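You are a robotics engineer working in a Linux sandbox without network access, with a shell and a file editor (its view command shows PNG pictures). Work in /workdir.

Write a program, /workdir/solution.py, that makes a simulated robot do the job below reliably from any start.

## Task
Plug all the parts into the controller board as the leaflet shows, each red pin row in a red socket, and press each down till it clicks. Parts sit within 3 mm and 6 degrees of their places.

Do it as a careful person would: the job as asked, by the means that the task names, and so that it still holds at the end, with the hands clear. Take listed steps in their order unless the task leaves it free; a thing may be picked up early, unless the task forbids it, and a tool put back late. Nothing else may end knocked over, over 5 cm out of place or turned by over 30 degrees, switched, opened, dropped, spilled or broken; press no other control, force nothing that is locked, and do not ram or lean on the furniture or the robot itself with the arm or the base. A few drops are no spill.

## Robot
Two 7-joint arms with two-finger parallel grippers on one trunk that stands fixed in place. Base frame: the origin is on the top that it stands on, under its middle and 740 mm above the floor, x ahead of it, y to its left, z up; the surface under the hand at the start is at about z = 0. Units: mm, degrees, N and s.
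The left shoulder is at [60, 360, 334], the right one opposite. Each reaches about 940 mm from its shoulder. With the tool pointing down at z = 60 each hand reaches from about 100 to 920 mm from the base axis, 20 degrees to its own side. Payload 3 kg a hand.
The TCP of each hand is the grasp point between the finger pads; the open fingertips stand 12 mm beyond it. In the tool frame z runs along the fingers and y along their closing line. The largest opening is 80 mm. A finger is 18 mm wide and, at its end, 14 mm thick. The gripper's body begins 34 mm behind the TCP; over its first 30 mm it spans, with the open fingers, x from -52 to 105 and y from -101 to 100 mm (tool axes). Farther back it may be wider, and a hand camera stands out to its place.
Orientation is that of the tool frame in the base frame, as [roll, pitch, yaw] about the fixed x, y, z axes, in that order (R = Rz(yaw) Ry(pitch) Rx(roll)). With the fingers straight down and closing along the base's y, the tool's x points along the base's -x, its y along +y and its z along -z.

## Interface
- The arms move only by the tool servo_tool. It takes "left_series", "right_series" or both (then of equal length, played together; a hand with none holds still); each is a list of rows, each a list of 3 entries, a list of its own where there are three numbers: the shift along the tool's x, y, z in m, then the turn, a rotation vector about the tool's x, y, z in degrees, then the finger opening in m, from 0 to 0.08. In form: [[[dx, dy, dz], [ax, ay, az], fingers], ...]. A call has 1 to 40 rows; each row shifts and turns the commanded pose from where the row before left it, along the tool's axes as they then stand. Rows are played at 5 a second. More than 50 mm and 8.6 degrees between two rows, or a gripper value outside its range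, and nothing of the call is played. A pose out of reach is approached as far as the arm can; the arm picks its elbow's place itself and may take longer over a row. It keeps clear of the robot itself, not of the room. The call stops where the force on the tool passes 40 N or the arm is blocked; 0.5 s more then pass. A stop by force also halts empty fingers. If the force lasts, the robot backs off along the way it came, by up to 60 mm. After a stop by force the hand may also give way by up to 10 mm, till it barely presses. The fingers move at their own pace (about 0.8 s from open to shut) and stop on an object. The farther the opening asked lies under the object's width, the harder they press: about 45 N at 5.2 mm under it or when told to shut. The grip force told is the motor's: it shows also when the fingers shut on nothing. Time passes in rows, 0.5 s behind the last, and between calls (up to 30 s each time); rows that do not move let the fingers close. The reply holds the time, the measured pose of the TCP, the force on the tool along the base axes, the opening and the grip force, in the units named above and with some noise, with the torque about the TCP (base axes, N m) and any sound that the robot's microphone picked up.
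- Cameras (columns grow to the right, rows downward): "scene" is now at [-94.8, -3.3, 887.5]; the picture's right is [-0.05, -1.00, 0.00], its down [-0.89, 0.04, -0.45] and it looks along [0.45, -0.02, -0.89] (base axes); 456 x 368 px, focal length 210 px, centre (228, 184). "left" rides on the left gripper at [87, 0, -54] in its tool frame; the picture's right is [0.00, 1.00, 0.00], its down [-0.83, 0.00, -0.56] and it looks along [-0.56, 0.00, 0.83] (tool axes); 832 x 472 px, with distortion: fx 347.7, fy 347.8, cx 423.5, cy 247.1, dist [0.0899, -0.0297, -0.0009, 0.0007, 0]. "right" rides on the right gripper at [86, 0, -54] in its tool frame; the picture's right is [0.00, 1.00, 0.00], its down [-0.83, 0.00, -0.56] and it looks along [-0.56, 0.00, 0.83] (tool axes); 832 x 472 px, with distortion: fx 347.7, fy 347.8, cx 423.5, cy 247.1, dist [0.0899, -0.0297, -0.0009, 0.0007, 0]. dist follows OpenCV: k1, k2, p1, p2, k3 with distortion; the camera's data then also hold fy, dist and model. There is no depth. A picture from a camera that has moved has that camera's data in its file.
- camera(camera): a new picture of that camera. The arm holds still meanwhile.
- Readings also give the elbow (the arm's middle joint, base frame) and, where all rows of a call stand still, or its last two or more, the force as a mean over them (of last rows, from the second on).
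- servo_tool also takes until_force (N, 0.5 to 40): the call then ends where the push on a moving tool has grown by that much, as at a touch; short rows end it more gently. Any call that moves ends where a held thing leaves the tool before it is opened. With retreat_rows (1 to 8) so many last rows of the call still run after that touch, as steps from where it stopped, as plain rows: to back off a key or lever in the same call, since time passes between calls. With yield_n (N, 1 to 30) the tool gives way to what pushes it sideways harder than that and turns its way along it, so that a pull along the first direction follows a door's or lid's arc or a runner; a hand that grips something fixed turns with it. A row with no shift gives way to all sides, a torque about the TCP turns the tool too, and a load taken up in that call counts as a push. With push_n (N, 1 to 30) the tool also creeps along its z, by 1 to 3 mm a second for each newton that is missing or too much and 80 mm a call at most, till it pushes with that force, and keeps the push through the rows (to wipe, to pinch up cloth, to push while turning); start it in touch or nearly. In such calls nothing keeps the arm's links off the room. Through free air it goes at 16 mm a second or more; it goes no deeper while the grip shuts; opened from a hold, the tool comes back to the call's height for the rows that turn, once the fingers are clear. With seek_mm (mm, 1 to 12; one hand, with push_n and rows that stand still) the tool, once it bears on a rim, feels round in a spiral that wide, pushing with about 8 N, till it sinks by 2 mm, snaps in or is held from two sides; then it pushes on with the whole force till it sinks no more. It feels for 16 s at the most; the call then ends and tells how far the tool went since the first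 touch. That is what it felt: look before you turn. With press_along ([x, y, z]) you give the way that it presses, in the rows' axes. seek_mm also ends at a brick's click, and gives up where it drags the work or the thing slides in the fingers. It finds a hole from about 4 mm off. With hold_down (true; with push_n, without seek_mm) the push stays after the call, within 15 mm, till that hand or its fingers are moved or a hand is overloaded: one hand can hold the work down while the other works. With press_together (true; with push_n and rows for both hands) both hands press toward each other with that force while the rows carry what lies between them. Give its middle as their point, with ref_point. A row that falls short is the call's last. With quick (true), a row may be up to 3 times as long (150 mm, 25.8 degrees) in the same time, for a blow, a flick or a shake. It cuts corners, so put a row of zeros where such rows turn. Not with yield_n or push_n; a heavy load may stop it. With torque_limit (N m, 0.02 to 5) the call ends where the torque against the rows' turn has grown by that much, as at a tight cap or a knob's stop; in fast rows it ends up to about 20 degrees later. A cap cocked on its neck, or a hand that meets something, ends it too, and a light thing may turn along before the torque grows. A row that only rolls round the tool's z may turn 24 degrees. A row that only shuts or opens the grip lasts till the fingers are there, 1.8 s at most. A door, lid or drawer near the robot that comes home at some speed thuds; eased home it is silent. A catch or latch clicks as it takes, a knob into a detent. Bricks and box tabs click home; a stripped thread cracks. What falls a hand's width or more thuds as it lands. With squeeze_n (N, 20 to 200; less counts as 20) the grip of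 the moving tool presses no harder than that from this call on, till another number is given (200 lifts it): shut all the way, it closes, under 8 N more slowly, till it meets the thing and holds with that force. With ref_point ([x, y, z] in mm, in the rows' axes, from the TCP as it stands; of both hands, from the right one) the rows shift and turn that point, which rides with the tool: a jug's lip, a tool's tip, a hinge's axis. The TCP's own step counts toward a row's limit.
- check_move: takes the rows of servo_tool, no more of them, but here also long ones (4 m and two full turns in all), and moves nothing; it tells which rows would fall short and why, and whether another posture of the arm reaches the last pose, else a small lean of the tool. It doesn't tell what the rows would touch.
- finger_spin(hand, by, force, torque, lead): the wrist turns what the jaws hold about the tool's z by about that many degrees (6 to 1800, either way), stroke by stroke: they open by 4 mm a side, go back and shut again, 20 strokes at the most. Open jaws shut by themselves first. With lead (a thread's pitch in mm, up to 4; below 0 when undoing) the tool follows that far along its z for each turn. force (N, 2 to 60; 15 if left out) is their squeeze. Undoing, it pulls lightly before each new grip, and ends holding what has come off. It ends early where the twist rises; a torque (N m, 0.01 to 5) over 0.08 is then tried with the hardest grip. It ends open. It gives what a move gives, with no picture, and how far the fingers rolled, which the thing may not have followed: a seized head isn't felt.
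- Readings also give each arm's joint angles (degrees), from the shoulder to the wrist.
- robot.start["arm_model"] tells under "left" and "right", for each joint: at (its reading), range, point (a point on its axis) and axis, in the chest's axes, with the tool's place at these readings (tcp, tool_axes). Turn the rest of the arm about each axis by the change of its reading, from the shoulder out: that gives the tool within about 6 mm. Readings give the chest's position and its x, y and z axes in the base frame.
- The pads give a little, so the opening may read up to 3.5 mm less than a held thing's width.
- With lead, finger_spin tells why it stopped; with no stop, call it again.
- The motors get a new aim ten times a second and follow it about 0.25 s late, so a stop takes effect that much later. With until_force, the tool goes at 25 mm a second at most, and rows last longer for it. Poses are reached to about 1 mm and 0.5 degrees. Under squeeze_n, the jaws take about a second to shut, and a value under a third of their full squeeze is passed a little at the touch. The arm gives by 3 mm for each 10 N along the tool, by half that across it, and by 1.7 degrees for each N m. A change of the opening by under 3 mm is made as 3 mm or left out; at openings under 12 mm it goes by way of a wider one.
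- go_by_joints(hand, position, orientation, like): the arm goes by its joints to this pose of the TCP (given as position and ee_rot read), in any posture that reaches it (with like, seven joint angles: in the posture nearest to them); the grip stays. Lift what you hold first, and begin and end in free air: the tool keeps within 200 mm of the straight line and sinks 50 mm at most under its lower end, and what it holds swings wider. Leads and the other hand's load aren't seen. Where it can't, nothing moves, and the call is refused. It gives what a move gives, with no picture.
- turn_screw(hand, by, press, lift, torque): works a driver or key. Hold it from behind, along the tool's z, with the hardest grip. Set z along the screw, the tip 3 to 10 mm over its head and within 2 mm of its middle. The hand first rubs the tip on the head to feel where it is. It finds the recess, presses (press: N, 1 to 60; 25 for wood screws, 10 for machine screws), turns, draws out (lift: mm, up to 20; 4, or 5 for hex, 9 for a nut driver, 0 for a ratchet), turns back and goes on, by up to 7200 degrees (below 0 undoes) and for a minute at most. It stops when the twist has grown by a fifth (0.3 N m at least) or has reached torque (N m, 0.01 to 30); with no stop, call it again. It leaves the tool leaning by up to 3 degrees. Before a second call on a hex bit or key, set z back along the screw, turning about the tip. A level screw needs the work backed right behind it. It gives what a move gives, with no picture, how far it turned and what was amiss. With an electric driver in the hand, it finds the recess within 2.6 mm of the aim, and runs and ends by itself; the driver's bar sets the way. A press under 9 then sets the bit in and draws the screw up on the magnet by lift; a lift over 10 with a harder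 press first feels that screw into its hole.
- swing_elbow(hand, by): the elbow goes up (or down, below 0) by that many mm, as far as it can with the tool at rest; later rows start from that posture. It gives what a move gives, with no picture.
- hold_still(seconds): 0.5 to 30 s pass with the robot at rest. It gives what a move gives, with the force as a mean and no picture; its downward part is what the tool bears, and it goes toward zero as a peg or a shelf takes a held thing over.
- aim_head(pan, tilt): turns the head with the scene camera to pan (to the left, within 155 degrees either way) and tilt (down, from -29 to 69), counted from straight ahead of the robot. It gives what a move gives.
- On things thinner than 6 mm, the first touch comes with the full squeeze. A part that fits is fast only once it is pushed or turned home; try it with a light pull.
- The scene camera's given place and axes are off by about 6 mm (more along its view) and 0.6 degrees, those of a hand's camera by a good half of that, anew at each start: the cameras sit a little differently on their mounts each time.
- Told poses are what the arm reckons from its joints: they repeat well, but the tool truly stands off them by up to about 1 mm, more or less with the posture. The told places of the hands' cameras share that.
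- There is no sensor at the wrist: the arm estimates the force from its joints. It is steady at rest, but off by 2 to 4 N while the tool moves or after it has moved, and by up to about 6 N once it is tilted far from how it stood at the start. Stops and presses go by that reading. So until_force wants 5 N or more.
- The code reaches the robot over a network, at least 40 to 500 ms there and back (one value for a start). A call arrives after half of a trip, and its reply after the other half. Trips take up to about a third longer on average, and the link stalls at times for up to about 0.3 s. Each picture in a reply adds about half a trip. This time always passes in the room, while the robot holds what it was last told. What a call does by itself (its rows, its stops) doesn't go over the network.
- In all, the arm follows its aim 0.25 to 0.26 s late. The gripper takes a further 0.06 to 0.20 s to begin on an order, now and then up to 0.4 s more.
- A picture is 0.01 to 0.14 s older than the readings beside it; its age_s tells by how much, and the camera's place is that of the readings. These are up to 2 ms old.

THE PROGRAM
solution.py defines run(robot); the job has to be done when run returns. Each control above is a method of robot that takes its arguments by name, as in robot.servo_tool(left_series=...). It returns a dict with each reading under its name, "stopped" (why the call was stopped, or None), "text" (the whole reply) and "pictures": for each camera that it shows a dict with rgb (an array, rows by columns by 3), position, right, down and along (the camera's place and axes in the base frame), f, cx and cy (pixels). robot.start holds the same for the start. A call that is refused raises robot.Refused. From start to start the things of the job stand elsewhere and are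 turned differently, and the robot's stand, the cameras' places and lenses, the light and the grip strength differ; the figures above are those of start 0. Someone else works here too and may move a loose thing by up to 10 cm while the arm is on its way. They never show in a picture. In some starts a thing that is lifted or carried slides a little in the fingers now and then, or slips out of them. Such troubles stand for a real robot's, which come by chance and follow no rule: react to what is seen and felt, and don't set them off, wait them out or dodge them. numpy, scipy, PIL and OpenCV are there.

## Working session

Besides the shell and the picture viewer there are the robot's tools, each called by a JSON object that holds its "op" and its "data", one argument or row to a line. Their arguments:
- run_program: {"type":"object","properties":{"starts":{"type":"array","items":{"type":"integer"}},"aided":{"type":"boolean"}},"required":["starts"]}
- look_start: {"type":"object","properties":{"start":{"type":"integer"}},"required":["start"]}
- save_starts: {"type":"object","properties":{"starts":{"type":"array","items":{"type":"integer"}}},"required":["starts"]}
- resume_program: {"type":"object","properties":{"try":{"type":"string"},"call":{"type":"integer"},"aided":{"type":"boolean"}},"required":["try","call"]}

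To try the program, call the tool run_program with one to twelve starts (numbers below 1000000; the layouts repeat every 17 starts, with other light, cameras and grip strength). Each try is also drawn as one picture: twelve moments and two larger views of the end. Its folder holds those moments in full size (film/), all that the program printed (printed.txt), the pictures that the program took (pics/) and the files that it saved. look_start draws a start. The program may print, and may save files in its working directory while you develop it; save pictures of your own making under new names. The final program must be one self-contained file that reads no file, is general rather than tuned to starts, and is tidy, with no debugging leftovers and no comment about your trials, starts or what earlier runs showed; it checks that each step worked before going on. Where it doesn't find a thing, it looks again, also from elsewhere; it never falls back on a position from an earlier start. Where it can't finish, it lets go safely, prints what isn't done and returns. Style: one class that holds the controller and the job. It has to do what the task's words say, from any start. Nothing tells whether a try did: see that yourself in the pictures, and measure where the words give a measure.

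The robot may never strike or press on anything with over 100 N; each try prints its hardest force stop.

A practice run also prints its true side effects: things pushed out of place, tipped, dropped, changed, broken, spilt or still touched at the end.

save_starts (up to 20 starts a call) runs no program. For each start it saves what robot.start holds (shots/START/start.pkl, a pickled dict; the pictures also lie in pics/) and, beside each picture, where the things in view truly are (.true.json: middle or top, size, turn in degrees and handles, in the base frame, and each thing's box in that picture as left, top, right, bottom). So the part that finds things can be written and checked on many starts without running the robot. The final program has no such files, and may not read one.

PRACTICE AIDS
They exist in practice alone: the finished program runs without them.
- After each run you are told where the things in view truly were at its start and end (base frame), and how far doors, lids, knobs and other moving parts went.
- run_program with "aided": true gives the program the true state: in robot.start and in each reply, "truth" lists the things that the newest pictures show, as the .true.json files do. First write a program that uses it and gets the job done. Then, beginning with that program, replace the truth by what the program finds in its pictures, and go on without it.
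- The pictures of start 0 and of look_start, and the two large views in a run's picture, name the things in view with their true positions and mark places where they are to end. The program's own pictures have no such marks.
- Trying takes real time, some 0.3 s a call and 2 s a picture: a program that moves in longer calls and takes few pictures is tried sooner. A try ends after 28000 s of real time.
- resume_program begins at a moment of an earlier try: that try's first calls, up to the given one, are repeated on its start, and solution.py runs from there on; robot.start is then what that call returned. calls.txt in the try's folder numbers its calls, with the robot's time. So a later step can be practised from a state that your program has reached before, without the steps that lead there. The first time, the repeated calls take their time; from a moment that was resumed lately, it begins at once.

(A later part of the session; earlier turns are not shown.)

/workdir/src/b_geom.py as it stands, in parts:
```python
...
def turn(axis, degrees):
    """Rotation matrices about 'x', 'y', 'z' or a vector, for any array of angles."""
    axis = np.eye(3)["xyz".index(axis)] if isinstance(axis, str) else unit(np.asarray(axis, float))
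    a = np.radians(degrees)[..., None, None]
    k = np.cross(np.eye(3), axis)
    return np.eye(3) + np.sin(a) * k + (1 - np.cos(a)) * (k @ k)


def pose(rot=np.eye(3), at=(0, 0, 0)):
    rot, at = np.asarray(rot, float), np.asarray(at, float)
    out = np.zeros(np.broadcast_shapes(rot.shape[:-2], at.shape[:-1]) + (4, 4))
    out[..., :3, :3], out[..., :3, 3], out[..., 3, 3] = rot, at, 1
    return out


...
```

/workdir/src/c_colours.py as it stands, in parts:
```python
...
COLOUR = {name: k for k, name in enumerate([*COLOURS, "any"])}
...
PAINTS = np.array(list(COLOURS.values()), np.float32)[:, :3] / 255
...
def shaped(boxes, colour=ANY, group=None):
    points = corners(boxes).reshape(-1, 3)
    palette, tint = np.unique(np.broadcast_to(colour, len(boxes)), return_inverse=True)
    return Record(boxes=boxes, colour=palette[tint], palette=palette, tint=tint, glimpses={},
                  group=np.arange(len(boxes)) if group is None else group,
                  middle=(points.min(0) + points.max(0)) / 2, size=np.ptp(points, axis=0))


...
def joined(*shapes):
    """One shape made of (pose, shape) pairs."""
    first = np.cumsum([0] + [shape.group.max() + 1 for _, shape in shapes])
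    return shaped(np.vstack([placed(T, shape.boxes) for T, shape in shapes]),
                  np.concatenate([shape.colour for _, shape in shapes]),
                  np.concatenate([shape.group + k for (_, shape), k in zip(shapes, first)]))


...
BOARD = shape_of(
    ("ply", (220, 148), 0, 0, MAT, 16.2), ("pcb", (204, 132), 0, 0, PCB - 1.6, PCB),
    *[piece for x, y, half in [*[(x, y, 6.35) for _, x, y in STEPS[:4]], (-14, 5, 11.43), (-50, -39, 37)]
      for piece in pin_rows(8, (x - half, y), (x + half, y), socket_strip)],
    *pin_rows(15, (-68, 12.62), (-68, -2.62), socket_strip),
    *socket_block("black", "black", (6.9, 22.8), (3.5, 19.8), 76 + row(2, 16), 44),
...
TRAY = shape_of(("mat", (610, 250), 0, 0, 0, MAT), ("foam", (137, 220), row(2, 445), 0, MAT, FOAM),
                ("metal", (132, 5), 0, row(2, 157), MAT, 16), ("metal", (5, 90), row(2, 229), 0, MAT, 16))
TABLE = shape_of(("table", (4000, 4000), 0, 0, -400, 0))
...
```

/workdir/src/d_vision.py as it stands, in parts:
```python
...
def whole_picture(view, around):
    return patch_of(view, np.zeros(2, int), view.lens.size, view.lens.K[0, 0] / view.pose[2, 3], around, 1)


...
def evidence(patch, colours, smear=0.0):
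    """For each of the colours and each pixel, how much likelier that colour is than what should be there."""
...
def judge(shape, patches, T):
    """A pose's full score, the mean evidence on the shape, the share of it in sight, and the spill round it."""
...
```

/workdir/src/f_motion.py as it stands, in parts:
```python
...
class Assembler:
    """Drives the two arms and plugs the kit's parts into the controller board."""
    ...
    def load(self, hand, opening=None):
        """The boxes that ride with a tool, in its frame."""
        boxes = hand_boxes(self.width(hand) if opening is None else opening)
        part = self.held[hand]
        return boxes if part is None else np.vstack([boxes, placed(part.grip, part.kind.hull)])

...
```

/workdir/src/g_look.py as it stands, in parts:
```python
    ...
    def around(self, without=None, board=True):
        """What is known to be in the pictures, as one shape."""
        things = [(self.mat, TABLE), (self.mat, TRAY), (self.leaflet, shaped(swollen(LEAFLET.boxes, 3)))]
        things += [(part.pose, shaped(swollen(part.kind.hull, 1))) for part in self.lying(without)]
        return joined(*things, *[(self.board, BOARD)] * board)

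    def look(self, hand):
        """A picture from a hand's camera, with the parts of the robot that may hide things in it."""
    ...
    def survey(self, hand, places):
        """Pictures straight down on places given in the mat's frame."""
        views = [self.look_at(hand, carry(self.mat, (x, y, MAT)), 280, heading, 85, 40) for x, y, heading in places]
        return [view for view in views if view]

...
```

{"op": "run_program", "data": {
  "starts": [17,18,19,20,21,22,23,24,25],
  "aided": true
}}

```text
start 17: the program ran to its end; ended at 21 s after 14 calls; force stops 0; side effects: none; picture: runs/011_start17/film.png
truly, at the start (base frame, mm): stepper driver middle [492.0, 163.0, 7.0], turned 45.0 degrees; stepper driver middle [434.0, 61.0, 17.0], turned -82.0 degrees; processor module middle [303.0, 268.0, 20.0], turned -90.0 degrees; card reader middle [467.0, -239.0, 11.0], turned 115.0 degrees; display module middle [247.0, 262.0, 22.0], turned -90.0 degrees; heater relay middle [478.0, -93.0, 13.0], turned -171.0 degrees; red fuse middle [425.0, -102.0, 12.0], turned -87.0 degrees; blue fuse middle [395.0, -95.0, 12.0], turned 157.0 degrees; long terminal plug middle [198.0, -121.0, 13.0], turned -6.0 degrees; controller leaflet middle [612.0, 46.0, 133.0], turned -89.0 degrees; yellow duster middle [513.0, -432.0, 23.0], its own corners [[556.0, -410.0, 1.0], [473.0, -333.0, 1.0], [529.0, -382.0, 31.0], [515.0, -518.0, 1.0]], 21% lying open; controller board middle [333.0, 40.0, 27.0], turned -90.0 degrees; controller kit board middle [333.0, 40.0, 10.0], turned -90.0 degrees
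truly, at the end (base frame, mm): stepper driver middle [411.0, 295.0, 24.0], turned -90.0 degrees; stepper driver middle [492.0, 163.0, 7.0], turned 45.0 degrees; stepper driver middle [241.0, 361.0, 7.0], turned 68.0 degrees; stepper driver middle [434.0, 61.0, 17.0], turned -82.0 degrees; processor module middle [303.0, 268.0, 20.0], turned -90.0 degrees; card reader middle [467.0, -239.0, 11.0], turned 115.0 degrees; display module middle [247.0, 262.0, 22.0], turned -90.0 degrees; heater relay middle [478.0, -93.0, 13.0], turned -171.0 degrees; red fuse middle [425.0, -102.0, 12.0], turned -87.0 degrees; blue fuse middle [395.0, -95.0, 12.0], turned 157.0 degrees; long terminal plug middle [198.0, -121.0, 13.0], turned -6.0 degrees; short terminal plug middle [365.0, -353.0, 7.0], turned 165.0 degrees; short terminal plug middle [281.0, -305.0, 7.0], turned 118.0 degrees; menu knob middle [245.0, -152.0, 27.0], turned -90.0 degrees; controller board middle [333.0, 40.0, 27.0], turned -90.0 degrees; controller kit board middle [333.0, 40.0, 10.0], turned -90.0 degrees
0 20.5

start 18: the program ran to its end; ended at 54 s after 28 calls; force stops 0; side effects: none; picture: runs/011_start18/film.png
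truly, at the start (base frame, mm): stepper driver middle [474.0, 311.0, 7.0], turned -151.0 degrees; stepper driver middle [411.0, 240.0, 24.0], turned -90.0 degrees; stepper driver middle [414.0, 181.0, 17.0], turned -20.0 degrees; processor module middle [303.0, 268.0, 20.0], turned -90.0 degrees; card reader middle [475.0, -230.0, 11.0], turned 95.0 degrees; display module middle [247.0, 262.0, 22.0], turned -90.0 degrees; heater relay middle [415.0, -150.0, 28.0], turned -90.0 degrees; red fuse middle [484.0, -90.0, 2.0], turned 44.0 degrees; controller leaflet middle [614.0, 42.0, 133.0], turned -91.0 degrees; controller board middle [333.0, 40.0, 27.0], turned -90.0 degrees; controller kit board middle [333.0, 40.0, 10.0], turned -90.0 degrees
truly, at the end (base frame, mm): stepper driver middle [474.0, 311.0, 7.0], turned -151.0 degrees; stepper driver middle [248.0, 352.0, 12.0], turned 96.0 degrees; stepper driver middle [414.0, 181.0, 17.0], turned -20.0 degrees; processor module middle [303.0, 268.0, 20.0], turned -90.0 degrees; card reader middle [475.0, -230.0, 11.0], turned 95.0 degrees; display module middle [247.0, 262.0, 22.0], turned -90.0 degrees; heater relay middle [415.0, -150.0, 28.0], turned -90.0 degrees; blue fuse middle [412.0, -98.0, 12.0], turned 78.0 degrees; long terminal plug middle [299.0, -153.0, 22.0], turned -90.0 degrees; short terminal plug middle [327.0, -306.0, 7.0], turned -34.0 degrees; short terminal plug middle [153.0, -186.0, 7.0], turned -50.0 degrees; menu knob middle [245.0, -152.0, 27.0], turned -90.0 degrees; controller board middle [333.0, 40.0, 27.0], turned -90.0 degrees; controller kit board middle [333.0, 40.0, 10.0], turned -90.0 degrees; yellow duster middle [513.0, -432.0, 23.0], its own corners [[556.0, -410.0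, 1.0], [474.0, -333.0, 1.0], [529.0, -382.0, 31.0], [515.0, -518.0, 1.0]], 21% lying open; controller leaflet middle [614.0, 42.0, 133.0], turned -91.0 degrees
10 53.5

start 19: the program ran to its end; ended at 51 s after 28 calls; force stops 0; side effects: none; picture: runs/011_start19/film.png
truly, at the start (base frame, mm): processor module middle [303.0, 168.0, 20.0], turned -90.0 degrees; display module middle [247.0, 162.0, 22.0], turned -90.0 degrees; heater relay middle [470.0, -203.0, 19.0], turned 0.0 degrees; controller leaflet middle [619.0, -47.0, 133.0], turned -90.0 degrees; yellow duster middle [513.0, -532.0, 23.0], its own corners [[556.0, -510.0, 1.0], [474.0, -433.0, 1.0], [529.0, -482.0, 31.0], [515.0, -618.0, 1.0]], 21% lying open
truly, at the end (base frame, mm): stepper driver middle [333.0, 268.0, 9.0], turned 114.0 degrees; stepper driver middle [353.0, 195.0, 24.0], turned 0.0 degrees; stepper driver middle [353.0, 140.0, 24.0], turned -90.0 degrees; processor module middle [303.0, 168.0, 20.0], turned -90.0 degrees; card reader middle [473.0, -326.0, 11.0], turned -82.0 degrees; display module middle [247.0, 162.0, 22.0], turned -90.0 degrees; heater relay middle [470.0, -203.0, 19.0], turned 0.0 degrees; red fuse middle [355.0, -238.0, 22.0], turned -90.0 degrees; blue fuse middle [400.0, -192.0, 12.0], turned -61.0 degrees; long terminal plug middle [299.0, -253.0, 22.0], turned -90.0 degrees; short terminal plug middle [327.0, -359.0, 17.0], turned -79.0 degrees; short terminal plug middle [282.0, -382.0, 7.0], turned -1.0 degrees; menu knob middle [245.0, -252.0, 27.0], turned -90.0 degrees; controller board middle [333.0, -60.0, 27.0], turned -90.0 degrees; controller kit board middle [333.0, -60.0, 10.0], turned -90.0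 degrees; yellow duster middle [513.0, -532.0, 23.0], its own corners [[556.0, -510.0, 1.0], [474.0, -433.0, 1.0], [529.0, -482.0, 31.0], [515.0, -618.0, 1.0]], 21% lying open
10 50.8

start 20: the program ran to its end; ended at 50 s after 28 calls; force stops 0; side effects: none; picture: runs/011_start20/film.png
truly, at the start (base frame, mm): processor module middle [303.0, 168.0, 20.0], turned -90.0 degrees; display module middle [247.0, 162.0, 22.0], turned -90.0 degrees; heater relay middle [443.0, -197.0, 23.0], turned -41.0 degrees; controller leaflet middle [617.0, -64.0, 133.0], turned -93.0 degrees; yellow duster middle [513.0, -532.0, 23.0], its own corners [[556.0, -510.0, 1.0], [474.0, -433.0, 1.0], [529.0, -482.0, 31.0], [515.0, -618.0, 1.0]], 21% lying open
truly, at the end (base frame, mm): stepper driver middle [435.0, 264.0, 7.0], turned 96.0 degrees; stepper driver middle [411.0, 140.0, 24.0], turned -90.0 degrees; stepper driver middle [368.0, 274.0, 7.0], turned 144.0 degrees; stepper driver middle [353.0, 140.0, 24.0], turned -90.0 degrees; processor module middle [303.0, 168.0, 20.0], turned -90.0 degrees; card reader middle [437.0, -379.0, 6.0], turned -93.0 degrees; display module middle [247.0, 162.0, 22.0], turned -90.0 degrees; heater relay middle [443.0, -197.0, 23.0], turned -41.0 degrees; red fuse middle [355.0, -238.0, 22.0], turned -90.0 degrees; blue fuse middle [355.0, -282.0, 22.0], turned -90.0 degrees; long terminal plug middle [299.0, -253.0, 22.0], turned -90.0 degrees; short terminal plug middle [327.0, -393.0, 7.0], turned 71.0 degrees; short terminal plug middle [210.0, -276.0, 17.0], turned -175.0 degrees; menu knob middle [245.0, -252.0, 27.0], turned -90.0 degrees; controller board middle [333.0, -60.0, 27.0],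 turned -90.0 degrees; controller kit board middle [333.0, -60.0, 10.0], turned -90.0 degrees
10 49.9

start 21: the program ran to its end; ended at 49 s after 28 calls; force stops 0; side effects: none; picture: runs/011_start21/film.png
truly, at the start (base frame, mm): stepper driver middle [460.0, 462.0, 9.0], turned 89.0 degrees; stepper driver middle [449.0, 295.0, 17.0], turned 89.0 degrees; stepper driver middle [467.0, 403.0, 11.0], turned 0.0 degrees; stepper driver middle [511.0, 153.0, 7.0], turned 13.0 degrees; processor module middle [303.0, 368.0, 20.0], turned -90.0 degrees; card reader middle [399.0, -168.0, 11.0], turned -127.0 degrees; display module middle [247.0, 362.0, 22.0], turned -90.0 degrees; heater relay middle [415.0, -50.0, 28.0], turned -90.0 degrees; long terminal plug middle [299.0, -53.0, 22.0], turned -90.0 degrees; controller leaflet middle [622.0, 160.0, 133.0], turned -89.0 degrees; controller board middle [333.0, 140.0, 27.0], turned -90.0 degrees; controller kit board middle [333.0, 140.0, 10.0], turned -90.0 degrees; yellow duster middle [513.0, -332.0, 23.0], its own corners [[556.0, -310.0, 1.0], [474.0, -233.0, 1.0], [529.0, -282.0, 31.0], [515.0, -418.0, 1.0]], 21% lying open
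truly, at the end (base frame, mm): stepper driver middle [460.0, 462.0, 9.0], turned 89.0 degrees; processor module middle [303.0, 368.0, 20.0], turned -90.0 degrees; card reader middle [399.0, -168.0, 11.0], turned -127.0 degrees; display module middle [247.0, 362.0, 22.0], turned -90.0 degrees; heater relay middle [415.0, -50.0, 28.0], turned -90.0 degrees; red fuse middle [355.0, -38.0, 22.0], turned -90.0 degrees; blue fuse middle [355.0, -82.0, 22.0], turned -90.0 degrees; long terminal plug middle [299.0, -53.0, 22.0], turned -90.0 degrees; short terminal plug middle [351.0, -230.0, 7.0], turned 106.0 degrees; short terminal plug middle [162.0, -191.0, 7.0], turned -97.0 degrees; menu knob middle [245.0, -52.0, 27.0], turned -90.0 degrees; controller board middle [333.0, 140.0, 27.0], turned -90.0 degrees; controller kit board middle [333.0, 140.0, 10.0], turned -90.0 degrees; yellow duster middle [513.0, -332.0, 23.0], its own corners [[556.0, -310.0, 1.0], [474.0, -233.0, 1.0], [529.0, -282.0, 31.0], [515.0, -418.0, 1.0]], 21% lying open
10 48.6

start 22: the program ran to its end; ended at 50 s after 28 calls; force stops 0; side effects: none; picture: runs/011_start22/film.png
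truly, at the start (base frame, mm): stepper driver middle [471.0, 39.0, 7.0], turned 3.0 degrees; stepper driver middle [439.0, 378.0, 7.0], turned 30.0 degrees; card reader middle [415.0, -215.0, 19.0], turned 0.0 degrees; display module middle [247.0, 262.0, 22.0], turned -90.0 degrees; heater relay middle [487.0, -92.0, 13.0], turned -30.0 degrees; controller leaflet middle [614.0, 36.0, 133.0], turned -89.0 degrees; controller board middle [333.0, 40.0, 27.0], turned -90.0 degrees; controller kit board middle [333.0, 40.0, 10.0], turned -90.0 degrees
truly, at the end (base frame, mm): stepper driver middle [373.0, 365.0, 7.0], turned -120.0 degrees; stepper driver middle [439.0, 378.0, 7.0], turned 30.0 degrees; stepper driver middle [349.0, 178.0, 17.0], turned -160.0 degrees; processor module middle [303.0, 268.0, 20.0], turned -90.0 degrees; card reader middle [415.0, -215.0, 19.0], turned 0.0 degrees; display module middle [247.0, 262.0, 22.0], turned -90.0 degrees; heater relay middle [487.0, -92.0, 13.0], turned -30.0 degrees; red fuse middle [355.0, -138.0, 22.0], turned -90.0 degrees; blue fuse middle [371.0, -100.0, 12.0], turned 44.0 degrees; long terminal plug middle [299.0, -153.0, 22.0], turned -90.0 degrees; short terminal plug middle [324.0, -305.0, 7.0], turned 172.0 degrees; short terminal plug middle [103.0, -206.0, 7.0], turned 20.0 degrees; menu knob middle [245.0, -152.0, 27.0], turned -90.0 degrees; controller board middle [333.0, 40.0, 27.0], turned -90.0 degrees; controller kit board middle [333.0, 40.0, 10.0], turned -90.0 degrees; yellow duster middle [513.0, -432.0, 23.0], its own corners [[556.0, -410.0, 1.0], [473.0, -333.0, 1.0], [529.0, -382.0, 31.0], [515.0, -518.0, 1.0]], 21% lying open
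10 50.2

start 23: the program ran to its end; ended at 50 s after 28 calls; force stops 0; side effects: none; picture: runs/011_start23/film.png
truly, at the start (base frame, mm): stepper driver middle [468.0, 124.0, 7.0], turned -12.0 degrees; processor module middle [253.0, 218.0, 20.0], turned -90.0 degrees; card reader middle [412.0, -352.0, 6.0], turned 19.0 degrees; display module middle [197.0, 212.0, 22.0], turned -90.0 degrees; heater relay middle [365.0, -200.0, 28.0], turned -90.0 degrees; red fuse middle [387.0, -153.0, 12.0], turned -161.0 degrees; blue fuse middle [393.0, -27.0, 12.0], turned -138.0 degrees; controller leaflet middle [581.0, -2.0, 133.0], turned -90.0 degrees; controller board middle [283.0, -10.0, 27.0], turned -90.0 degrees; controller kit board middle [283.0, -10.0, 10.0], turned -90.0 degrees
truly, at the end (base frame, mm): stepper driver middle [354.0, 340.0, 7.0], turned 141.0 degrees; stepper driver middle [302.0, 327.0, 7.0], turned 99.0 degrees; stepper driver middle [303.0, 190.0, 24.0], turned -90.0 degrees; processor module middle [253.0, 218.0, 20.0], turned -90.0 degrees; card reader middle [412.0, -352.0, 6.0], turned 19.0 degrees; display module middle [197.0, 212.0, 22.0], turned -90.0 degrees; heater relay middle [365.0, -200.0, 28.0], turned -90.0 degrees; red fuse middle [387.0, -153.0, 12.0], turned -161.0 degrees; long terminal plug middle [249.0, -203.0, 22.0], turned -90.0 degrees; short terminal plug middle [314.0, -360.0, 7.0], turned -148.0 degrees; short terminal plug middle [138.0, -242.0, 8.0], turned 76.0 degrees; menu knob middle [195.0, -202.0, 27.0], turned -90.0 degrees; controller board middle [283.0, -10.0, 27.0], turned -90.0 degrees; controller kit board middle [283.0, -10.0, 10.0], turned -90.0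 degrees; yellow duster middle [463.0, -482.0, 23.0], its own corners [[506.0, -460.0, 1.0], [424.0, -383.0, 1.0], [479.0, -432.0, 31.0], [465.0, -568.0, 1.0]], 21% lying open; controller leaflet middle [581.0, -2.0, 133.0], turned -90.0 degrees
10 50.2

start 24: the program ran to its end; ended at 70 s after 36 calls; force stops 0; side effects: none; picture: runs/011_start24/film.png
truly, at the start (base frame, mm): stepper driver middle [411.0, 240.0, 24.0], turned -90.0 degrees; stepper driver middle [472.0, 200.0, 10.0], turned -179.0 degrees; processor module middle [303.0, 268.0, 20.0], turned -90.0 degrees; card reader middle [448.0, -238.0, 20.0], turned -95.0 degrees; display module middle [247.0, 262.0, 22.0], turned -90.0 degrees; heater relay middle [415.0, -150.0, 28.0], turned -90.0 degrees; red fuse middle [490.0, 70.0, 2.0], turned -141.0 degrees; blue fuse middle [482.0, -99.0, 2.0], turned -124.0 degrees; long terminal plug middle [299.0, -153.0, 22.0], turned -90.0 degrees; controller leaflet middle [624.0, 34.0, 133.0], turned -88.0 degrees; controller board middle [333.0, 40.0, 27.0], turned -90.0 degrees; controller kit board middle [333.0, 40.0, 10.0], turned -90.0 degrees
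truly, at the end (base frame, mm): stepper driver middle [302.0, 381.0, 7.0], turned 120.0 degrees; stepper driver middle [411.0, 240.0, 24.0], turned -90.0 degrees; stepper driver middle [353.0, 295.0, 24.0], turned 0.0 degrees; stepper driver middle [472.0, 200.0, 10.0], turned -179.0 degrees; processor module middle [303.0, 268.0, 20.0], turned -90.0 degrees; card reader middle [448.0, -238.0, 20.0], turned -95.0 degrees; display module middle [247.0, 262.0, 22.0], turned -90.0 degrees; heater relay middle [415.0, -150.0, 28.0], turned -90.0 degrees; blue fuse middle [482.0, -99.0, 2.0], turned -124.0 degrees; long terminal plug middle [299.0, -153.0, 22.0], turned -90.0 degrees; short terminal plug middle [354.0, -274.0, 10.0], turned 146.0 degrees; short terminal plug middle [244.0, -279.0, 7.0], turned 73.0 degrees; menu knob middle [245.0, -152.0, 27.0], turned -90.0 degrees; controller board middle [333.0, 40.0, 27.0], turned -90.0 degrees; controller kit board middle [333.0, 40.0, 10.0], turned -90.0 degrees; yellow duster middle [513.0, -432.0, 23.0], its own corners [[556.0, -410.0, 1.0], [474.0, -333.0, 1.0], [529.0, -382.0, 31.0], [515.0, -518.0, 1.0]], 21% lying open
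10 69.8

start 25: the program ran to its end; ended at 50 s after 28 calls; force stops 0; side effects: none; picture: runs/011_start25/film.png
truly, at the start (base frame, mm): processor module middle [286.0, 190.0, 21.0], turned -180.0 degrees; card reader middle [415.0, -265.0, 19.0], turned 0.0 degrees; display module middle [207.0, 160.0, 16.0], turned 123.0 degrees; heater relay middle [415.0, -200.0, 28.0], turned -90.0 degrees; controller leaflet middle [614.0, 3.0, 133.0], turned -91.0 degrees; yellow duster middle [513.0, -482.0, 23.0], its own corners [[556.0, -460.0, 1.0], [474.0, -383.0, 1.0], [529.0, -432.0, 31.0], [515.0, -568.0, 1.0]], 21% lying open
truly, at the end (base frame, mm): stepper driver middle [184.0, 290.0, 7.0], turned 44.0 degrees; stepper driver middle [352.0, 338.0, 7.0], turned 121.0 degrees; stepper driver middle [353.0, 190.0, 24.0], turned -90.0 degrees; processor module middle [286.0, 190.0, 21.0], turned -180.0 degrees; card reader middle [415.0, -265.0, 19.0], turned 0.0 degrees; display module middle [207.0, 160.0, 16.0], turned 123.0 degrees; heater relay middle [415.0, -200.0, 28.0], turned -90.0 degrees; red fuse middle [449.0, -150.0, 12.0], turned -88.0 degrees; blue fuse middle [341.0, -152.0, 12.0], turned -112.0 degrees; long terminal plug middle [299.0, -203.0, 22.0], turned -90.0 degrees; short terminal plug middle [299.0, -268.0, 22.0], turned -90.0 degrees; short terminal plug middle [150.0, -246.0, 7.0], turned -86.0 degrees; menu knob middle [245.0, -202.0, 27.0], turned -90.0 degrees; controller board middle [333.0, -10.0, 27.0], turned -90.0 degrees; controller kit board middle [333.0, -10.0, 10.0], turned -90.0 degrees; yellow duster middle [513.0, -482.0, 23.0], its own corners [[556.0, -460.0, 1.0], [474.0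, -383.0, 1.0], [529.0, -432.0, 31.0], [515.0, -568.0, 1.0]], 21% lying open
10 49.9
```

```bash
cd /workdir; cat runs/011_start17/dbg.txt | cut -c1-160; cat runs/011_start24/dbg.txt | cut -c1-160; grep -h sight_pads runs/011*/dbg.txt | cut -c40-
```

```text
   6    5.6  find_kit [view view] -> False (3.6)
  10   12.9  find_kit [view view view view] -> False (4.2)
  14   20.5  find_kit [view view view view view view] -> False (6.3)
  14   20.5 get_bearings -> [] (14.3)
   6    5.2  find_kit [view view] -> False (3.3)
  10   11.6  find_kit [view view view view] -> False (4.3)
  14   19.1   find_leaflet [view view view view view view] arr(4725, 4, 4) -> None (4.2)
  14   19.1  find_kit [view view view view view view] -> True (10.6)
  17   34.0   sight_board view [0 180] -> <[331.4, 42.6, -1.8] z[0.0, -0.0, 1.0] y-90> (1.9)
  19   38.6   sight_board view [0] -> <[335.8, 39.4, -2.0] z[-0.0, -0.0, 1.0] y-90> (1.3)
  21   41.8   sight_board view [0] -> <[333.6, 36.7, -1.6] z[-0.0, 0.0, 1.0] y-90> (1.2)
  21   41.8   sight_pads [view view view] 79.90 -> [-0.7, 2.5, 1.8] (1.3)
  21   41.8  calibrate left -> [view view view] (5.9)
  25   49.1  survey left [[-230 90 0] [-250 -90 -60]] -> [view view] (0.1)
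  28   53.9   sight_board view [0 180] -> <[327.0, 41.9, 6.1] z[-0.0, -0.0, 1.0] y-90> (2.0)
  30   58.2   sight_board view [0] -> <[327.9, 32.6, 3.9] z[0.0, -0.0, 1.0] y-90> (1.5)
  32   62.2   sight_board view [0] -> <[338.7, 35.3, 6.2] z[0.0, 0.0, 1.0] y-90> (1.2)
  32   62.2   sight_pads [view view view] 79.90 -> [8.9, 2.0, -3.4] (1.3)
  32   62.2  calibrate right -> [view view view] (6.3)
  36   69.8  survey right [[230 90 0] [250 -90 60]] -> [view view] (0.1)
  36   69.8  find_leaflet [view view view view view view] arr(1, 4, 4) -> None (1.7)
  36   69.8 get_bearings -> [view view view view view view] (34.3)
w] 80.00 -> [-0.1, -0.5, 1.8] (1.2)
w] 80.00 -> [0.9, -1.2, 4.2] (1.2)
w] 79.90 -> [1.3, -1.6, -4.3] (1.3)
w] 79.90 -> [2.7, -2.6, -1.6] (1.4)
w] 80.00 -> [0.0, 1.3, -12.0] (1.3)
w] 80.00 -> [4.9, 3.4, -2.5] (1.3)
w] 79.90 -> [-1.5, -3.3, 1.5] (1.3)
w] 79.90 -> [1.4, -3.9, -4.1] (1.3)
w] 80.00 -> [0.4, -0.7, 1.8] (1.3)
w] 80.00 -> [-1.8, 1.4, 0.8] (1.3)
w] 80.10 -> [2.5, -2.0, -7.3] (1.3)
w] 80.10 -> [0.2, -0.3, -3.5] (1.2)
w] 79.90 -> [-0.7, 2.5, 1.8] (1.3)
w] 79.90 -> [8.9, 2.0, -3.4] (1.3)
w] 79.90 -> [-3.4, 0.5, -0.1] (1.3)
w] 79.90 -> [-1.6, 3.3, 0.0] (1.3)
```

```bash
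cd /workdir && export OMP_NUM_THREADS=1 OPENBLAS_NUM_THREADS=1 && cat > rp.py <<'E'
# replay helpers: load(src) gives the solution's namespace; Replay feeds recorded replies
import pickle,glob,sys,os,numpy as np,cv2
cv2.setNumThreads(1)
def calls(run):
    f=open(run+'/calls.pkl','rb'); out=[]
    while True:
        try: out.append(pickle.load(f))
        except Exception: return out
def with_rgb(run,n,r):
    r=dict(r); r['pictures']={c:{**p,'rgb':cv2.imread(f'{run}/pics/{n:03d}_{c}.png')[...,::-1].copy()} for c,p in r.get('pictures',{}).items()}
    return r
class Replay:
    class Refused(Exception): pass
    class Done(Exception): pass
    def __init__(s,run,n=0,stop=10**9):
        s.run=os.path.abspath(run); s.C=calls(run); s.n=n; s.stop=stop; s.start=with_rgb(s.run,0,s.C[0][2])
    def __getattr__(s,name):
        def call(**kw):
            s.n+=1
            if s.n>=min(len(s.C),s.stop+1): raise s.Done()
            nm,k,r=s.C[s.n]
            if nm!=name: raise s.Done(f'diverged at {s.n}: {nm} vs {name}')
            if isinstance(r,str): raise s.Refused(r)
            return with_rgb(s.run,s.n,r)
        return call
def mont(ims,n):
    ims=list(ims)
    while len(ims)%n: ims.append(ims[0]*0)
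    return np.vstack([np.hstack(ims[i:i+n]) for i in range(0,len(ims),n)])
def source(): return ''.join(open(p).read()+'\n\n' for p in sorted(glob.glob('/workdir/src/[a-y]_*.py')))
def view_at(s,R,n):
    "the view of picture call n for assembler s"
    k=n
    while 'left_position' not in R.C[k][2]: k-=1
    s.reading=R.C[k][2]; R.n=n-1; s.robot=R
    return s.look(R.C[n][1]['camera'])
E
cat > t4.py <<'E'
from rp import *
exec(source())
ims=[]
for S in (17,24,18):
    R=Replay(f'runs/011_start{S}'); s=Assembler(R); V=[view_at(s,R,n) for n in (4,6)]
    shape = joined((np.eye(4), TRAY), (np.eye(4), shaped(BOARD.boxes[:2], BOARD.colour[:2])))
    P=[whole_picture(v,TABLE) for v in V]; T=pose(turn('z',-90),(333,40,0)); print(judge(shape,P,T).mean,[v.lens.light for v in V])
    for p in P:
        L=evidence(p,[COLOUR[c] for c in('mat','pcb','foam')])
        ims+=[(p.image[::-1,::-1,::-1]*255).astype(np.uint8),((L.transpose(1,2,0)[::-1,::-1]+3)*42).astype(np.uint8)]
cv2.imwrite('pics/t.png',cv2.resize(mont(ims,4),None,fx=.55,fy=.55,interpolation=cv2.INTER_AREA))
E
python3 t4.py
```

```text
[ WARN:0@0.540] global loadsave.cpp:275 findDecoder imread_('/workdir/runs/011_start17/pics/006_right.png'): can't open/read file: check file path/integrity
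Traceback (most recent call last):
  File "/workdir/t4.py", line 5, in <module>
    R=Replay(f'runs/011_start{S}'); s=Assembler(R); V=[view_at(s,R,n) for n in (4,6)]
                                                       ~~~~~~~^^^^^^^
  File "/workdir/rp.py", line 36, in view_at
    return s.look(R.C[n][1]['camera'])
           ~~~~~~^^^^^^^^^^^^^^^^^^^^^
  File "<string>", line 1079, in look
  File "/workdir/rp.py", line 24, in call
    return with_rgb(s.run,s.n,r)
  File "/workdir/rp.py", line 10, in with_rgb
    r=dict(r); r['pictures']={c:{**p,'rgb':cv2.imread(f'{run}/pics/{n:03d}_{c}.png')[...,::-1].copy()} for c,p in r.get('pictures',{}).items()}
                                           ~~~~~~~~~~~~~~~~~~~~~~~~~~~~~~~~~~~~~~~~~^^^^^^^^^^
TypeError: 'NoneType' object is not subscriptable
```

View /workdir/pics/t.png

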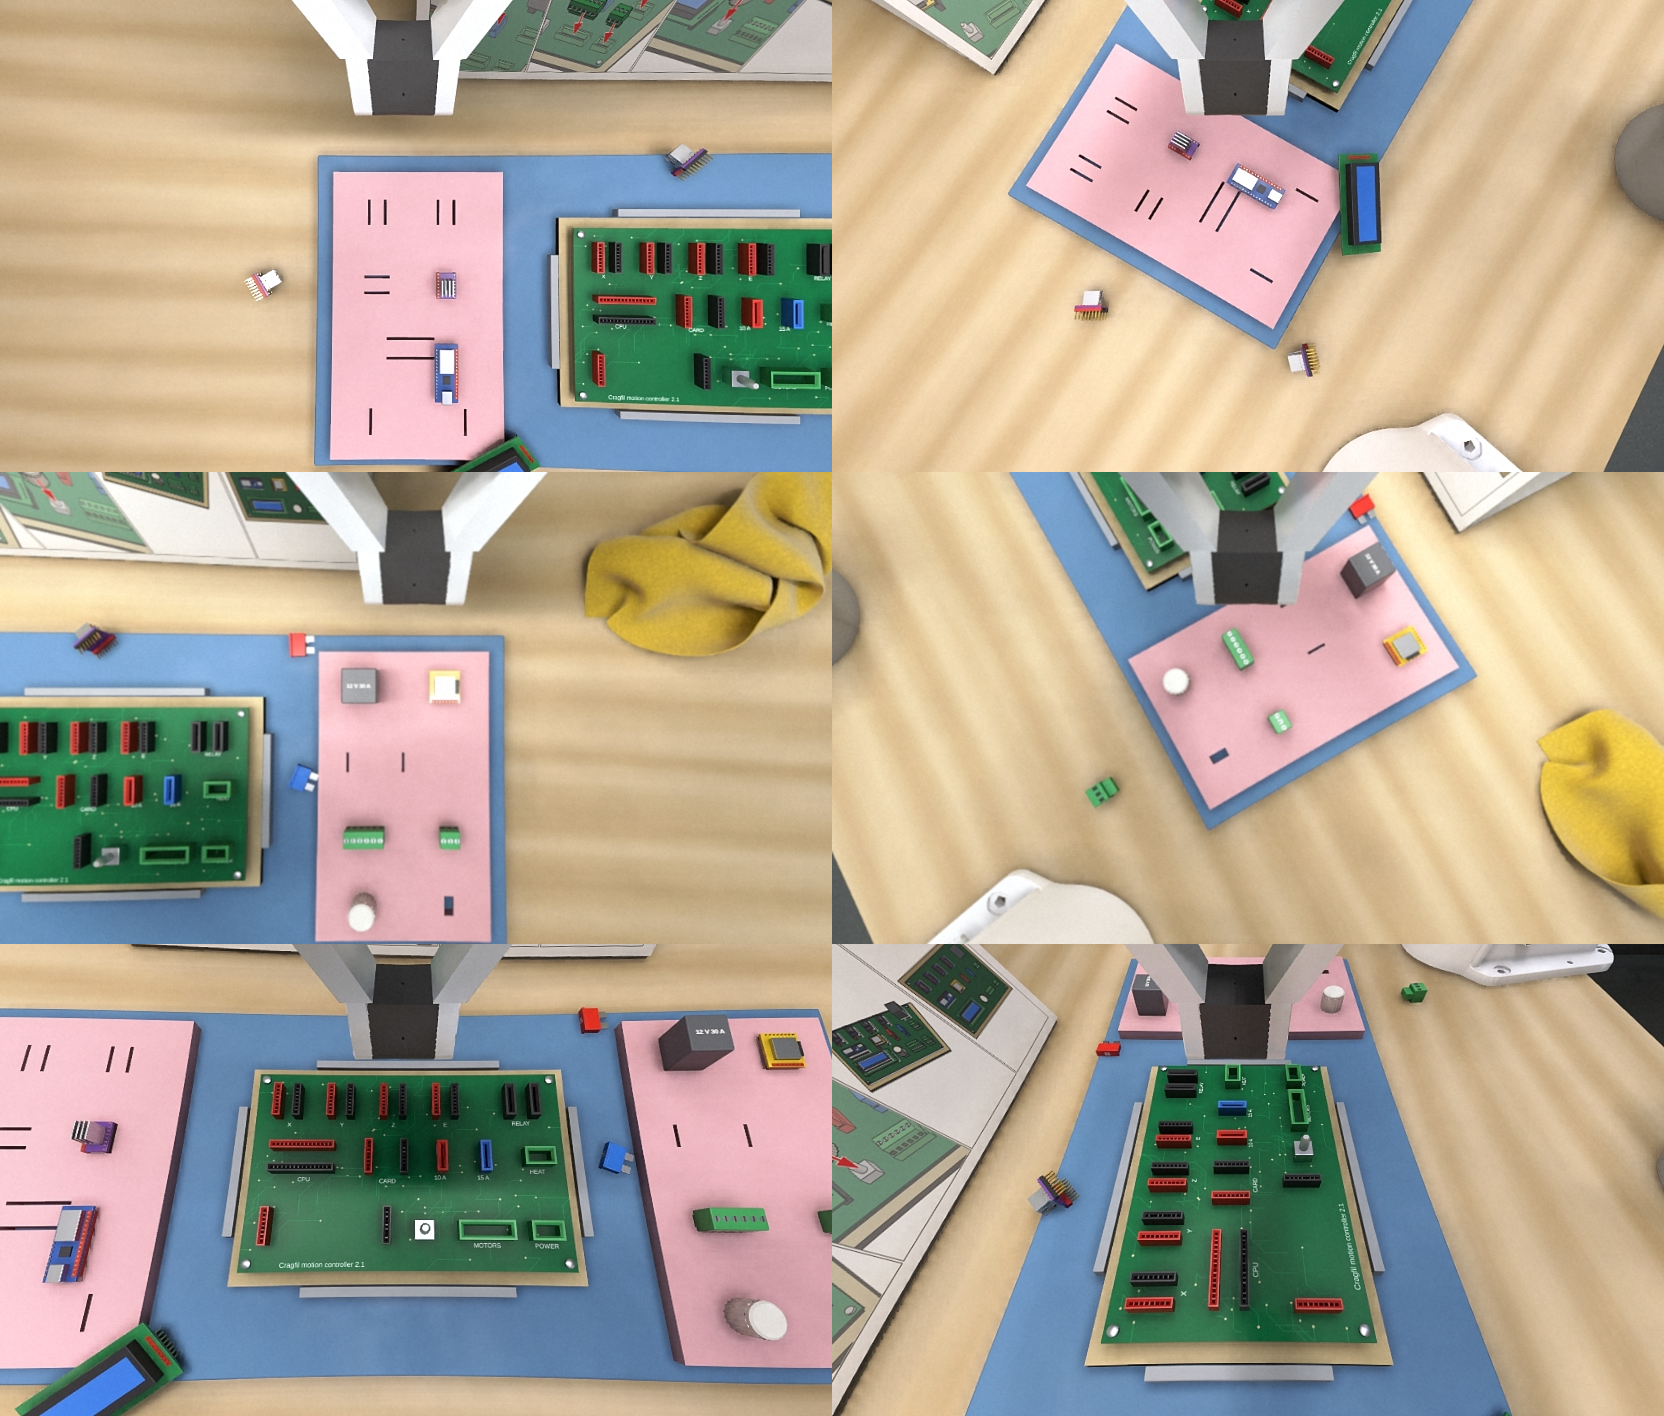

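```bash
cd /workdir && ls runs/011_start17/pics | grep png | tr '\n' ' '; cat runs/011_start17/calls.txt | tr '\n' ';'; ls runs/011_start18/pics | grep png | tr '\n' ' '; cat runs/011_start18/calls.txt | grep camera | tr '\n' ';'
```

```text
000_left.png 000_right.png 000_scene.png 004_left.png 007_right.png 010_left.png 012_right.png 015_left.png 017_right.png 1 1.1 s servo_tool;2 2.0 s servo_tool;3 3.7 s go_by_joints;4 3.8 s camera;5 5.6 s go_by_joints;6 5.8 s camera;7 11.0 s go_by_joints;8 11.2 s camera;9 12.9 s go_by_joints;10 13.1 s camera;11 18.8 s go_by_joints;12 18.9 s camera;13 20.5 s go_by_joints;14 20.6 s camera;000_left.png 000_right.png 000_scene.png 004_left.png 007_right.png 011_left.png 014_left.png 016_left.png 019_left.png 021_left.png 025_right.png 028_right.png 030_right.png 033_right.png 035_right.png 4 4.1 s camera;6 6.1 s camera;9 15.1 s camera;11 20.1 s camera;13 23.6 s camera;15 29.7 s camera;17 32.2 s camera;20 37.5 s camera;22 42.2 s camera;24 45.9 s camera;26 51.7 s camera;28 53.7 s camera;
```

```bash
cd /workdir && export OMP_NUM_THREADS=1 OPENBLAS_NUM_THREADS=1 && python3 - <<'E'
s=open('rp.py').read()
s=s.replace('''def with_rgb(run,n,r):
    r=dict(r); r['pictures']={c:{**p,'rgb':cv2.imread(f'{run}/pics/{n:03d}_{c}.png')[...,::-1].copy()} for c,p in r.get('pictures',{}).items()}
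    return r''','''_files={}
def picfile(run,n,c):
    if n==0: return f'{run}/pics/000_{c}.png'
    if run not in _files:
        F=sorted([f for f in glob.glob(run+'/pics/*.png') if not os.path.basename(f).startswith('000')],key=lambda f:int(os.path.basename(f).split('_')[0]))
        N=[k for k,x in enumerate(calls(run)) if x[0]=='camera']; _files[run]=dict(zip(N,F[-len(N):]))
    return _files[run][n]
def with_rgb(run,n,r):
    r=dict(r); r['pictures']={c:{**p,'rgb':cv2.imread(picfile(run,n,c))[...,::-1].copy()} for c,p in r.get('pictures',{}).items()}
    return r''')
open('rp.py','w').write(s)
E
python3 t4.py
```

```text
1.0582987725570732 [array([-0.18124948, -0.17993939, -0.13341989], dtype=float32), array([-0.08652393, -0.10782426, -0.03981415], dtype=float32)]
0.9293088339219111 [array([-0.16386779, -0.12055517, -0.03981415], dtype=float32), array([-0.23528421, -0.1731643 , -0.05619457], dtype=float32)]
1.6784084643950266 [array([-0.34607446, -0.31824085, -0.25668168], dtype=float32), array([-0.17542197, -0.12698193, -0.04797082], dtype=float32)]
```

View /workdir/pics/t.png

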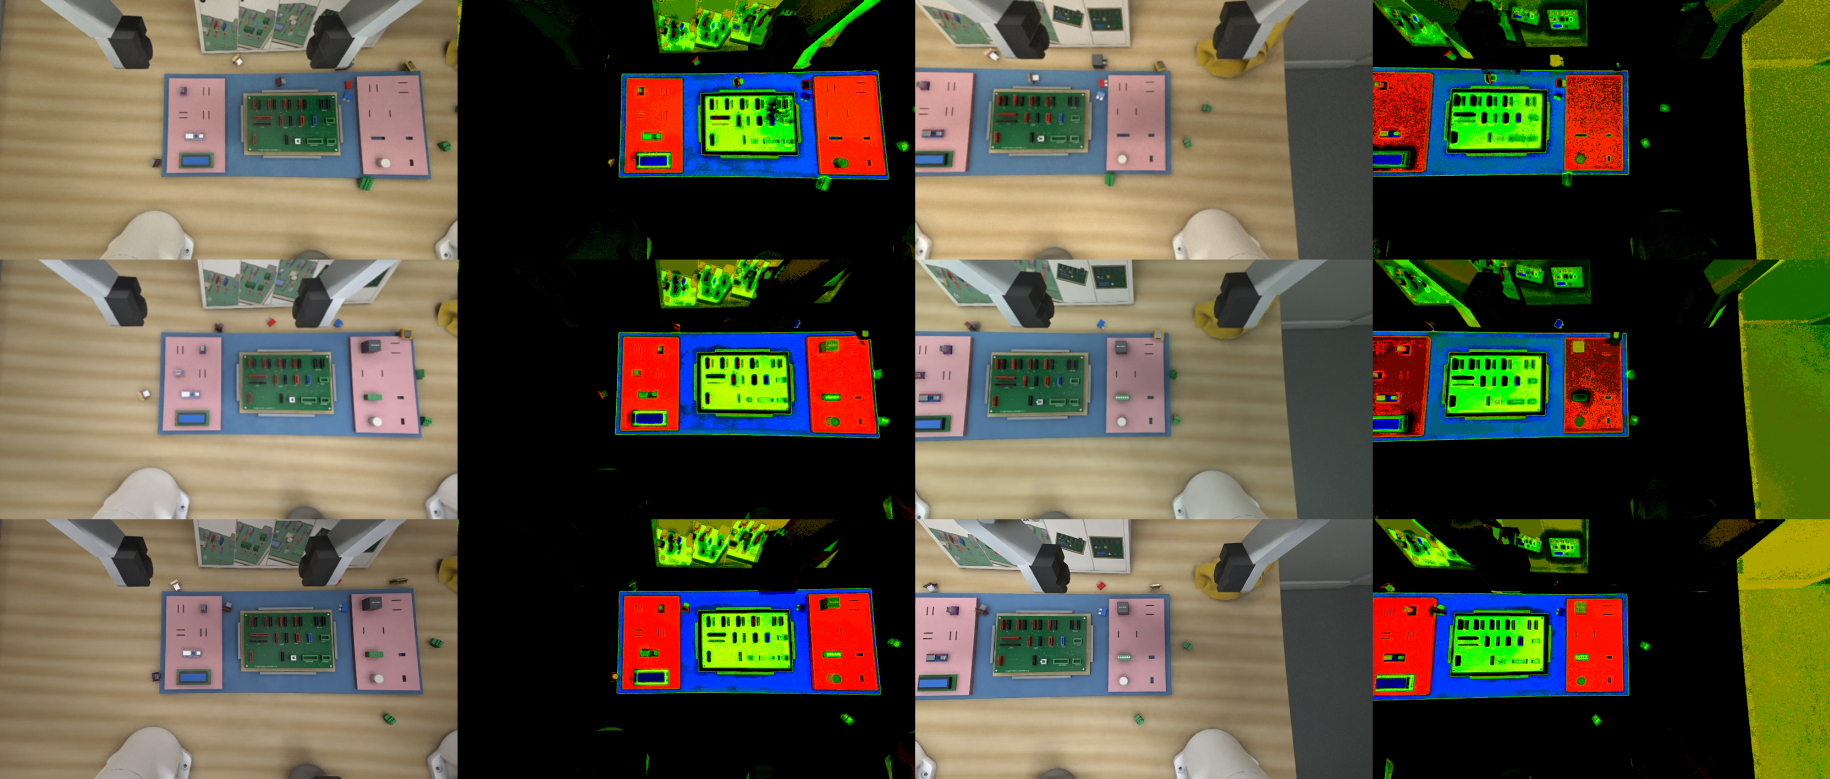

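```bash
cd /workdir && export OMP_NUM_THREADS=1 OPENBLAS_NUM_THREADS=1 && cat > t4.py <<'E'
from rp import *
exec(source()); np.set_printoptions(linewidth=200,suppress=True)
for S in (24,18,20):
    run=f'runs/011_start{S}'; R=Replay(run); s=Assembler(R); st=pickle.load(open(run+'/survey.pkl','rb'))['state']; s.__dict__.update(st)
    for n in [k for k,c in enumerate(R.C) if c[0]=='camera']:
        v=view_at(s,R,n); p=whole_picture(v,s.around()); out=[]
        for c in ('table','mat','foam','pcb'):
            m=cv2.erode((p.expected==COLOUR[c]).astype(np.uint8),np.ones((5,5)))>0
            g=np.median(np.log((p.image[m]+.02)/(PAINTS[COLOUR[c]]+.02)),0) if m.sum()>50 else np.zeros(3)
            out.append('%5.2f %5.2f %5.2f'%(g.mean(),g[0]-g[1],g[2]-g[1]))
        print(S,n,v.hand[0],int(v.pose[2,3]),' | '.join(out))
E
python3 t4.py
```

```text
24 4 l 479 -0.11 -0.04  0.08 | -0.09  0.02  0.01 | -0.06 -0.08  0.01 |  0.18  0.50  0.25
24 6 r 471 -0.32 -0.09  0.04 | -0.14 -0.04 -0.02 | -0.21 -0.12 -0.00 | -0.13  0.18  0.14
24 8 l 479 -0.15 -0.05  0.09 | -0.03  0.01  0.00 | -0.08 -0.08  0.03 |  0.05  0.23  0.16
24 10 r 471 -0.46 -0.07  0.07 |  0.01 -0.04 -0.03 | -0.01 -0.13 -0.01 |  0.06  0.04  0.08
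24 12 l 479 -0.09 -0.04  0.09 | -0.05  0.01  0.00 |  0.02 -0.08  0.02 |  0.23  0.47  0.23
24 14 r 471 -0.26 -0.08  0.05 | -0.23 -0.03 -0.01 | -0.11 -0.11 -0.01 |  0.05  0.37  0.17
24 17 l 254  0.04 -0.05  0.11 |  0.02 -0.00  0.01 |  0.05 -0.08  0.02 |  0.23  0.45  0.24
24 19 l 211 -0.03 -0.05  0.09 | -0.11  0.01  0.01 | -0.03 -0.08  0.02 | -0.06  0.21  0.15
24 21 l 245  0.02 -0.04  0.10 |  0.04  0.00 -0.01 |  0.01 -0.09  0.02 |  0.10  0.38  0.23
24 23 l 288 -0.15 -0.05  0.09 |  0.01  0.00  0.00 | -0.01 -0.08  0.02 |  0.03 -0.03  0.12
24 25 l 289 -0.07 -0.05  0.09 | -0.17  0.01  0.02 | -0.18 -0.07  0.03 |  0.06  0.49  0.25
24 28 r 239 -0.09 -0.08  0.07 | -0.18 -0.04 -0.02 | -0.14 -0.12 -0.02 | -0.04  0.43  0.21
24 30 r 214 -0.07 -0.08  0.06 | -0.12 -0.03 -0.03 | -0.03 -0.12 -0.01 | -0.11  0.23  0.14
24 32 r 243  0.02 -0.08  0.06 |  0.08 -0.04 -0.04 |  0.07 -0.13 -0.01 |  0.17  0.32  0.19
24 34 r 288 -0.27 -0.08  0.02 | -0.01 -0.04 -0.03 | -0.06 -0.12 -0.01 |  0.01 -0.10  0.07
24 36 r 289 -0.04 -0.08  0.05 | -0.10 -0.02 -0.01 | -0.07 -0.11 -0.01 |  0.08  0.29  0.17
18 4 l 479 -0.31 -0.02  0.07 | -0.32  0.03  0.02 | -0.28 -0.05  0.02 | -0.07  0.51  0.23
18 6 r 480 -0.26 -0.05  0.08 | -0.08 -0.00  0.02 | -0.12 -0.08  0.03 | -0.06  0.22  0.18
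18 9 l 254 -0.22 -0.02  0.08 | -0.24  0.02  0.02 | -0.20 -0.05  0.01 | -0.03  0.45  0.24
18 11 l 213 -0.20 -0.03  0.09 | -0.23  0.02  0.01 | -0.18 -0.06  0.01 | -0.18  0.26  0.15
18 13 l 246 -0.18 -0.03  0.10 | -0.15  0.03 -0.00 | -0.15 -0.06  0.01 | -0.08  0.42  0.23
18 15 l 289 -0.19 -0.03  0.07 | -0.08  0.02  0.00 | -0.06 -0.05  0.01 | -0.10 -0.02  0.10
18 17 l 289 -0.16 -0.02  0.08 | -0.29  0.03  0.03 | -0.24 -0.05  0.02 | -0.08  0.50  0.25
18 20 r 249 -0.13 -0.05  0.09 | -0.22  0.00  0.02 | -0.14 -0.07  0.02 | -0.09  0.48  0.25
18 22 r 231 -0.08 -0.05  0.10 | -0.16  0.01  0.03 | -0.06 -0.08  0.02 | -0.08  0.33  0.19
18 24 r 244 -0.08 -0.05  0.09 | -0.05  0.00  0.00 | -0.03 -0.07  0.02 | -0.02  0.32  0.21
18 26 r 288 -0.32 -0.04  0.04 | -0.04  0.00  0.00 | -0.11 -0.08  0.02 | -0.08 -0.09  0.11
18 28 r 288 -0.17 -0.05  0.07 | -0.22  0.00  0.02 | -0.22 -0.07  0.02 | -0.05  0.33  0.19
20 4 l 465  0.06 -0.05  0.11 |  0.08  0.01  0.01 |  0.05 -0.08  0.03 |  0.12  0.16  0.16
20 6 r 473 -0.06 -0.05  0.09 | -0.09  0.02  0.00 | -0.14 -0.07  0.02 |  0.07  0.51  0.26
20 9 l 233  0.22 -0.05  0.13 |  0.17  0.01  0.00 |  0.20 -0.11  0.03 |  0.29  0.44  0.24
20 11 l 205  0.19 -0.05  0.12 |  0.15 -0.00  0.00 |  0.13 -0.09  0.03 |  0.25  0.29  0.19
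20 13 l 239  0.20 -0.04  0.12 |  0.25  0.03  0.00 |  0.22 -0.14  0.03 |  0.32  0.39  0.25
20 15 l 289  0.15 -0.05  0.11 |  0.30  0.01 -0.00 |  0.24 -0.17  0.03 |  0.30  0.03  0.13
20 17 l 288  0.28 -0.05  0.12 |  0.18  0.02  0.01 |  0.22 -0.14  0.04 |  0.38  0.30  0.21
20 20 r 235  0.19 -0.04  0.13 |  0.11  0.01 -0.00 |  0.14 -0.09  0.02 |  0.27  0.49  0.25
20 22 r 204  0.15 -0.05  0.12 |  0.13  0.01 -0.02 |  0.21 -0.13  0.03 |  0.19  0.31  0.17
20 24 r 234  0.08 -0.05  0.14 |  0.18  0.03 -0.01 |  0.14 -0.13  0.02 |  0.28  0.42  0.22
20 26 r 288 -0.10 -0.03  0.08 |  0.08  0.01 -0.01 |  0.02 -0.09  0.02 |  0.10  0.03  0.12
20 28 r 289  0.01 -0.04  0.09 | -0.09  0.02 -0.00 | -0.13 -0.07  0.02 |  0.31  0.47  0.24
```

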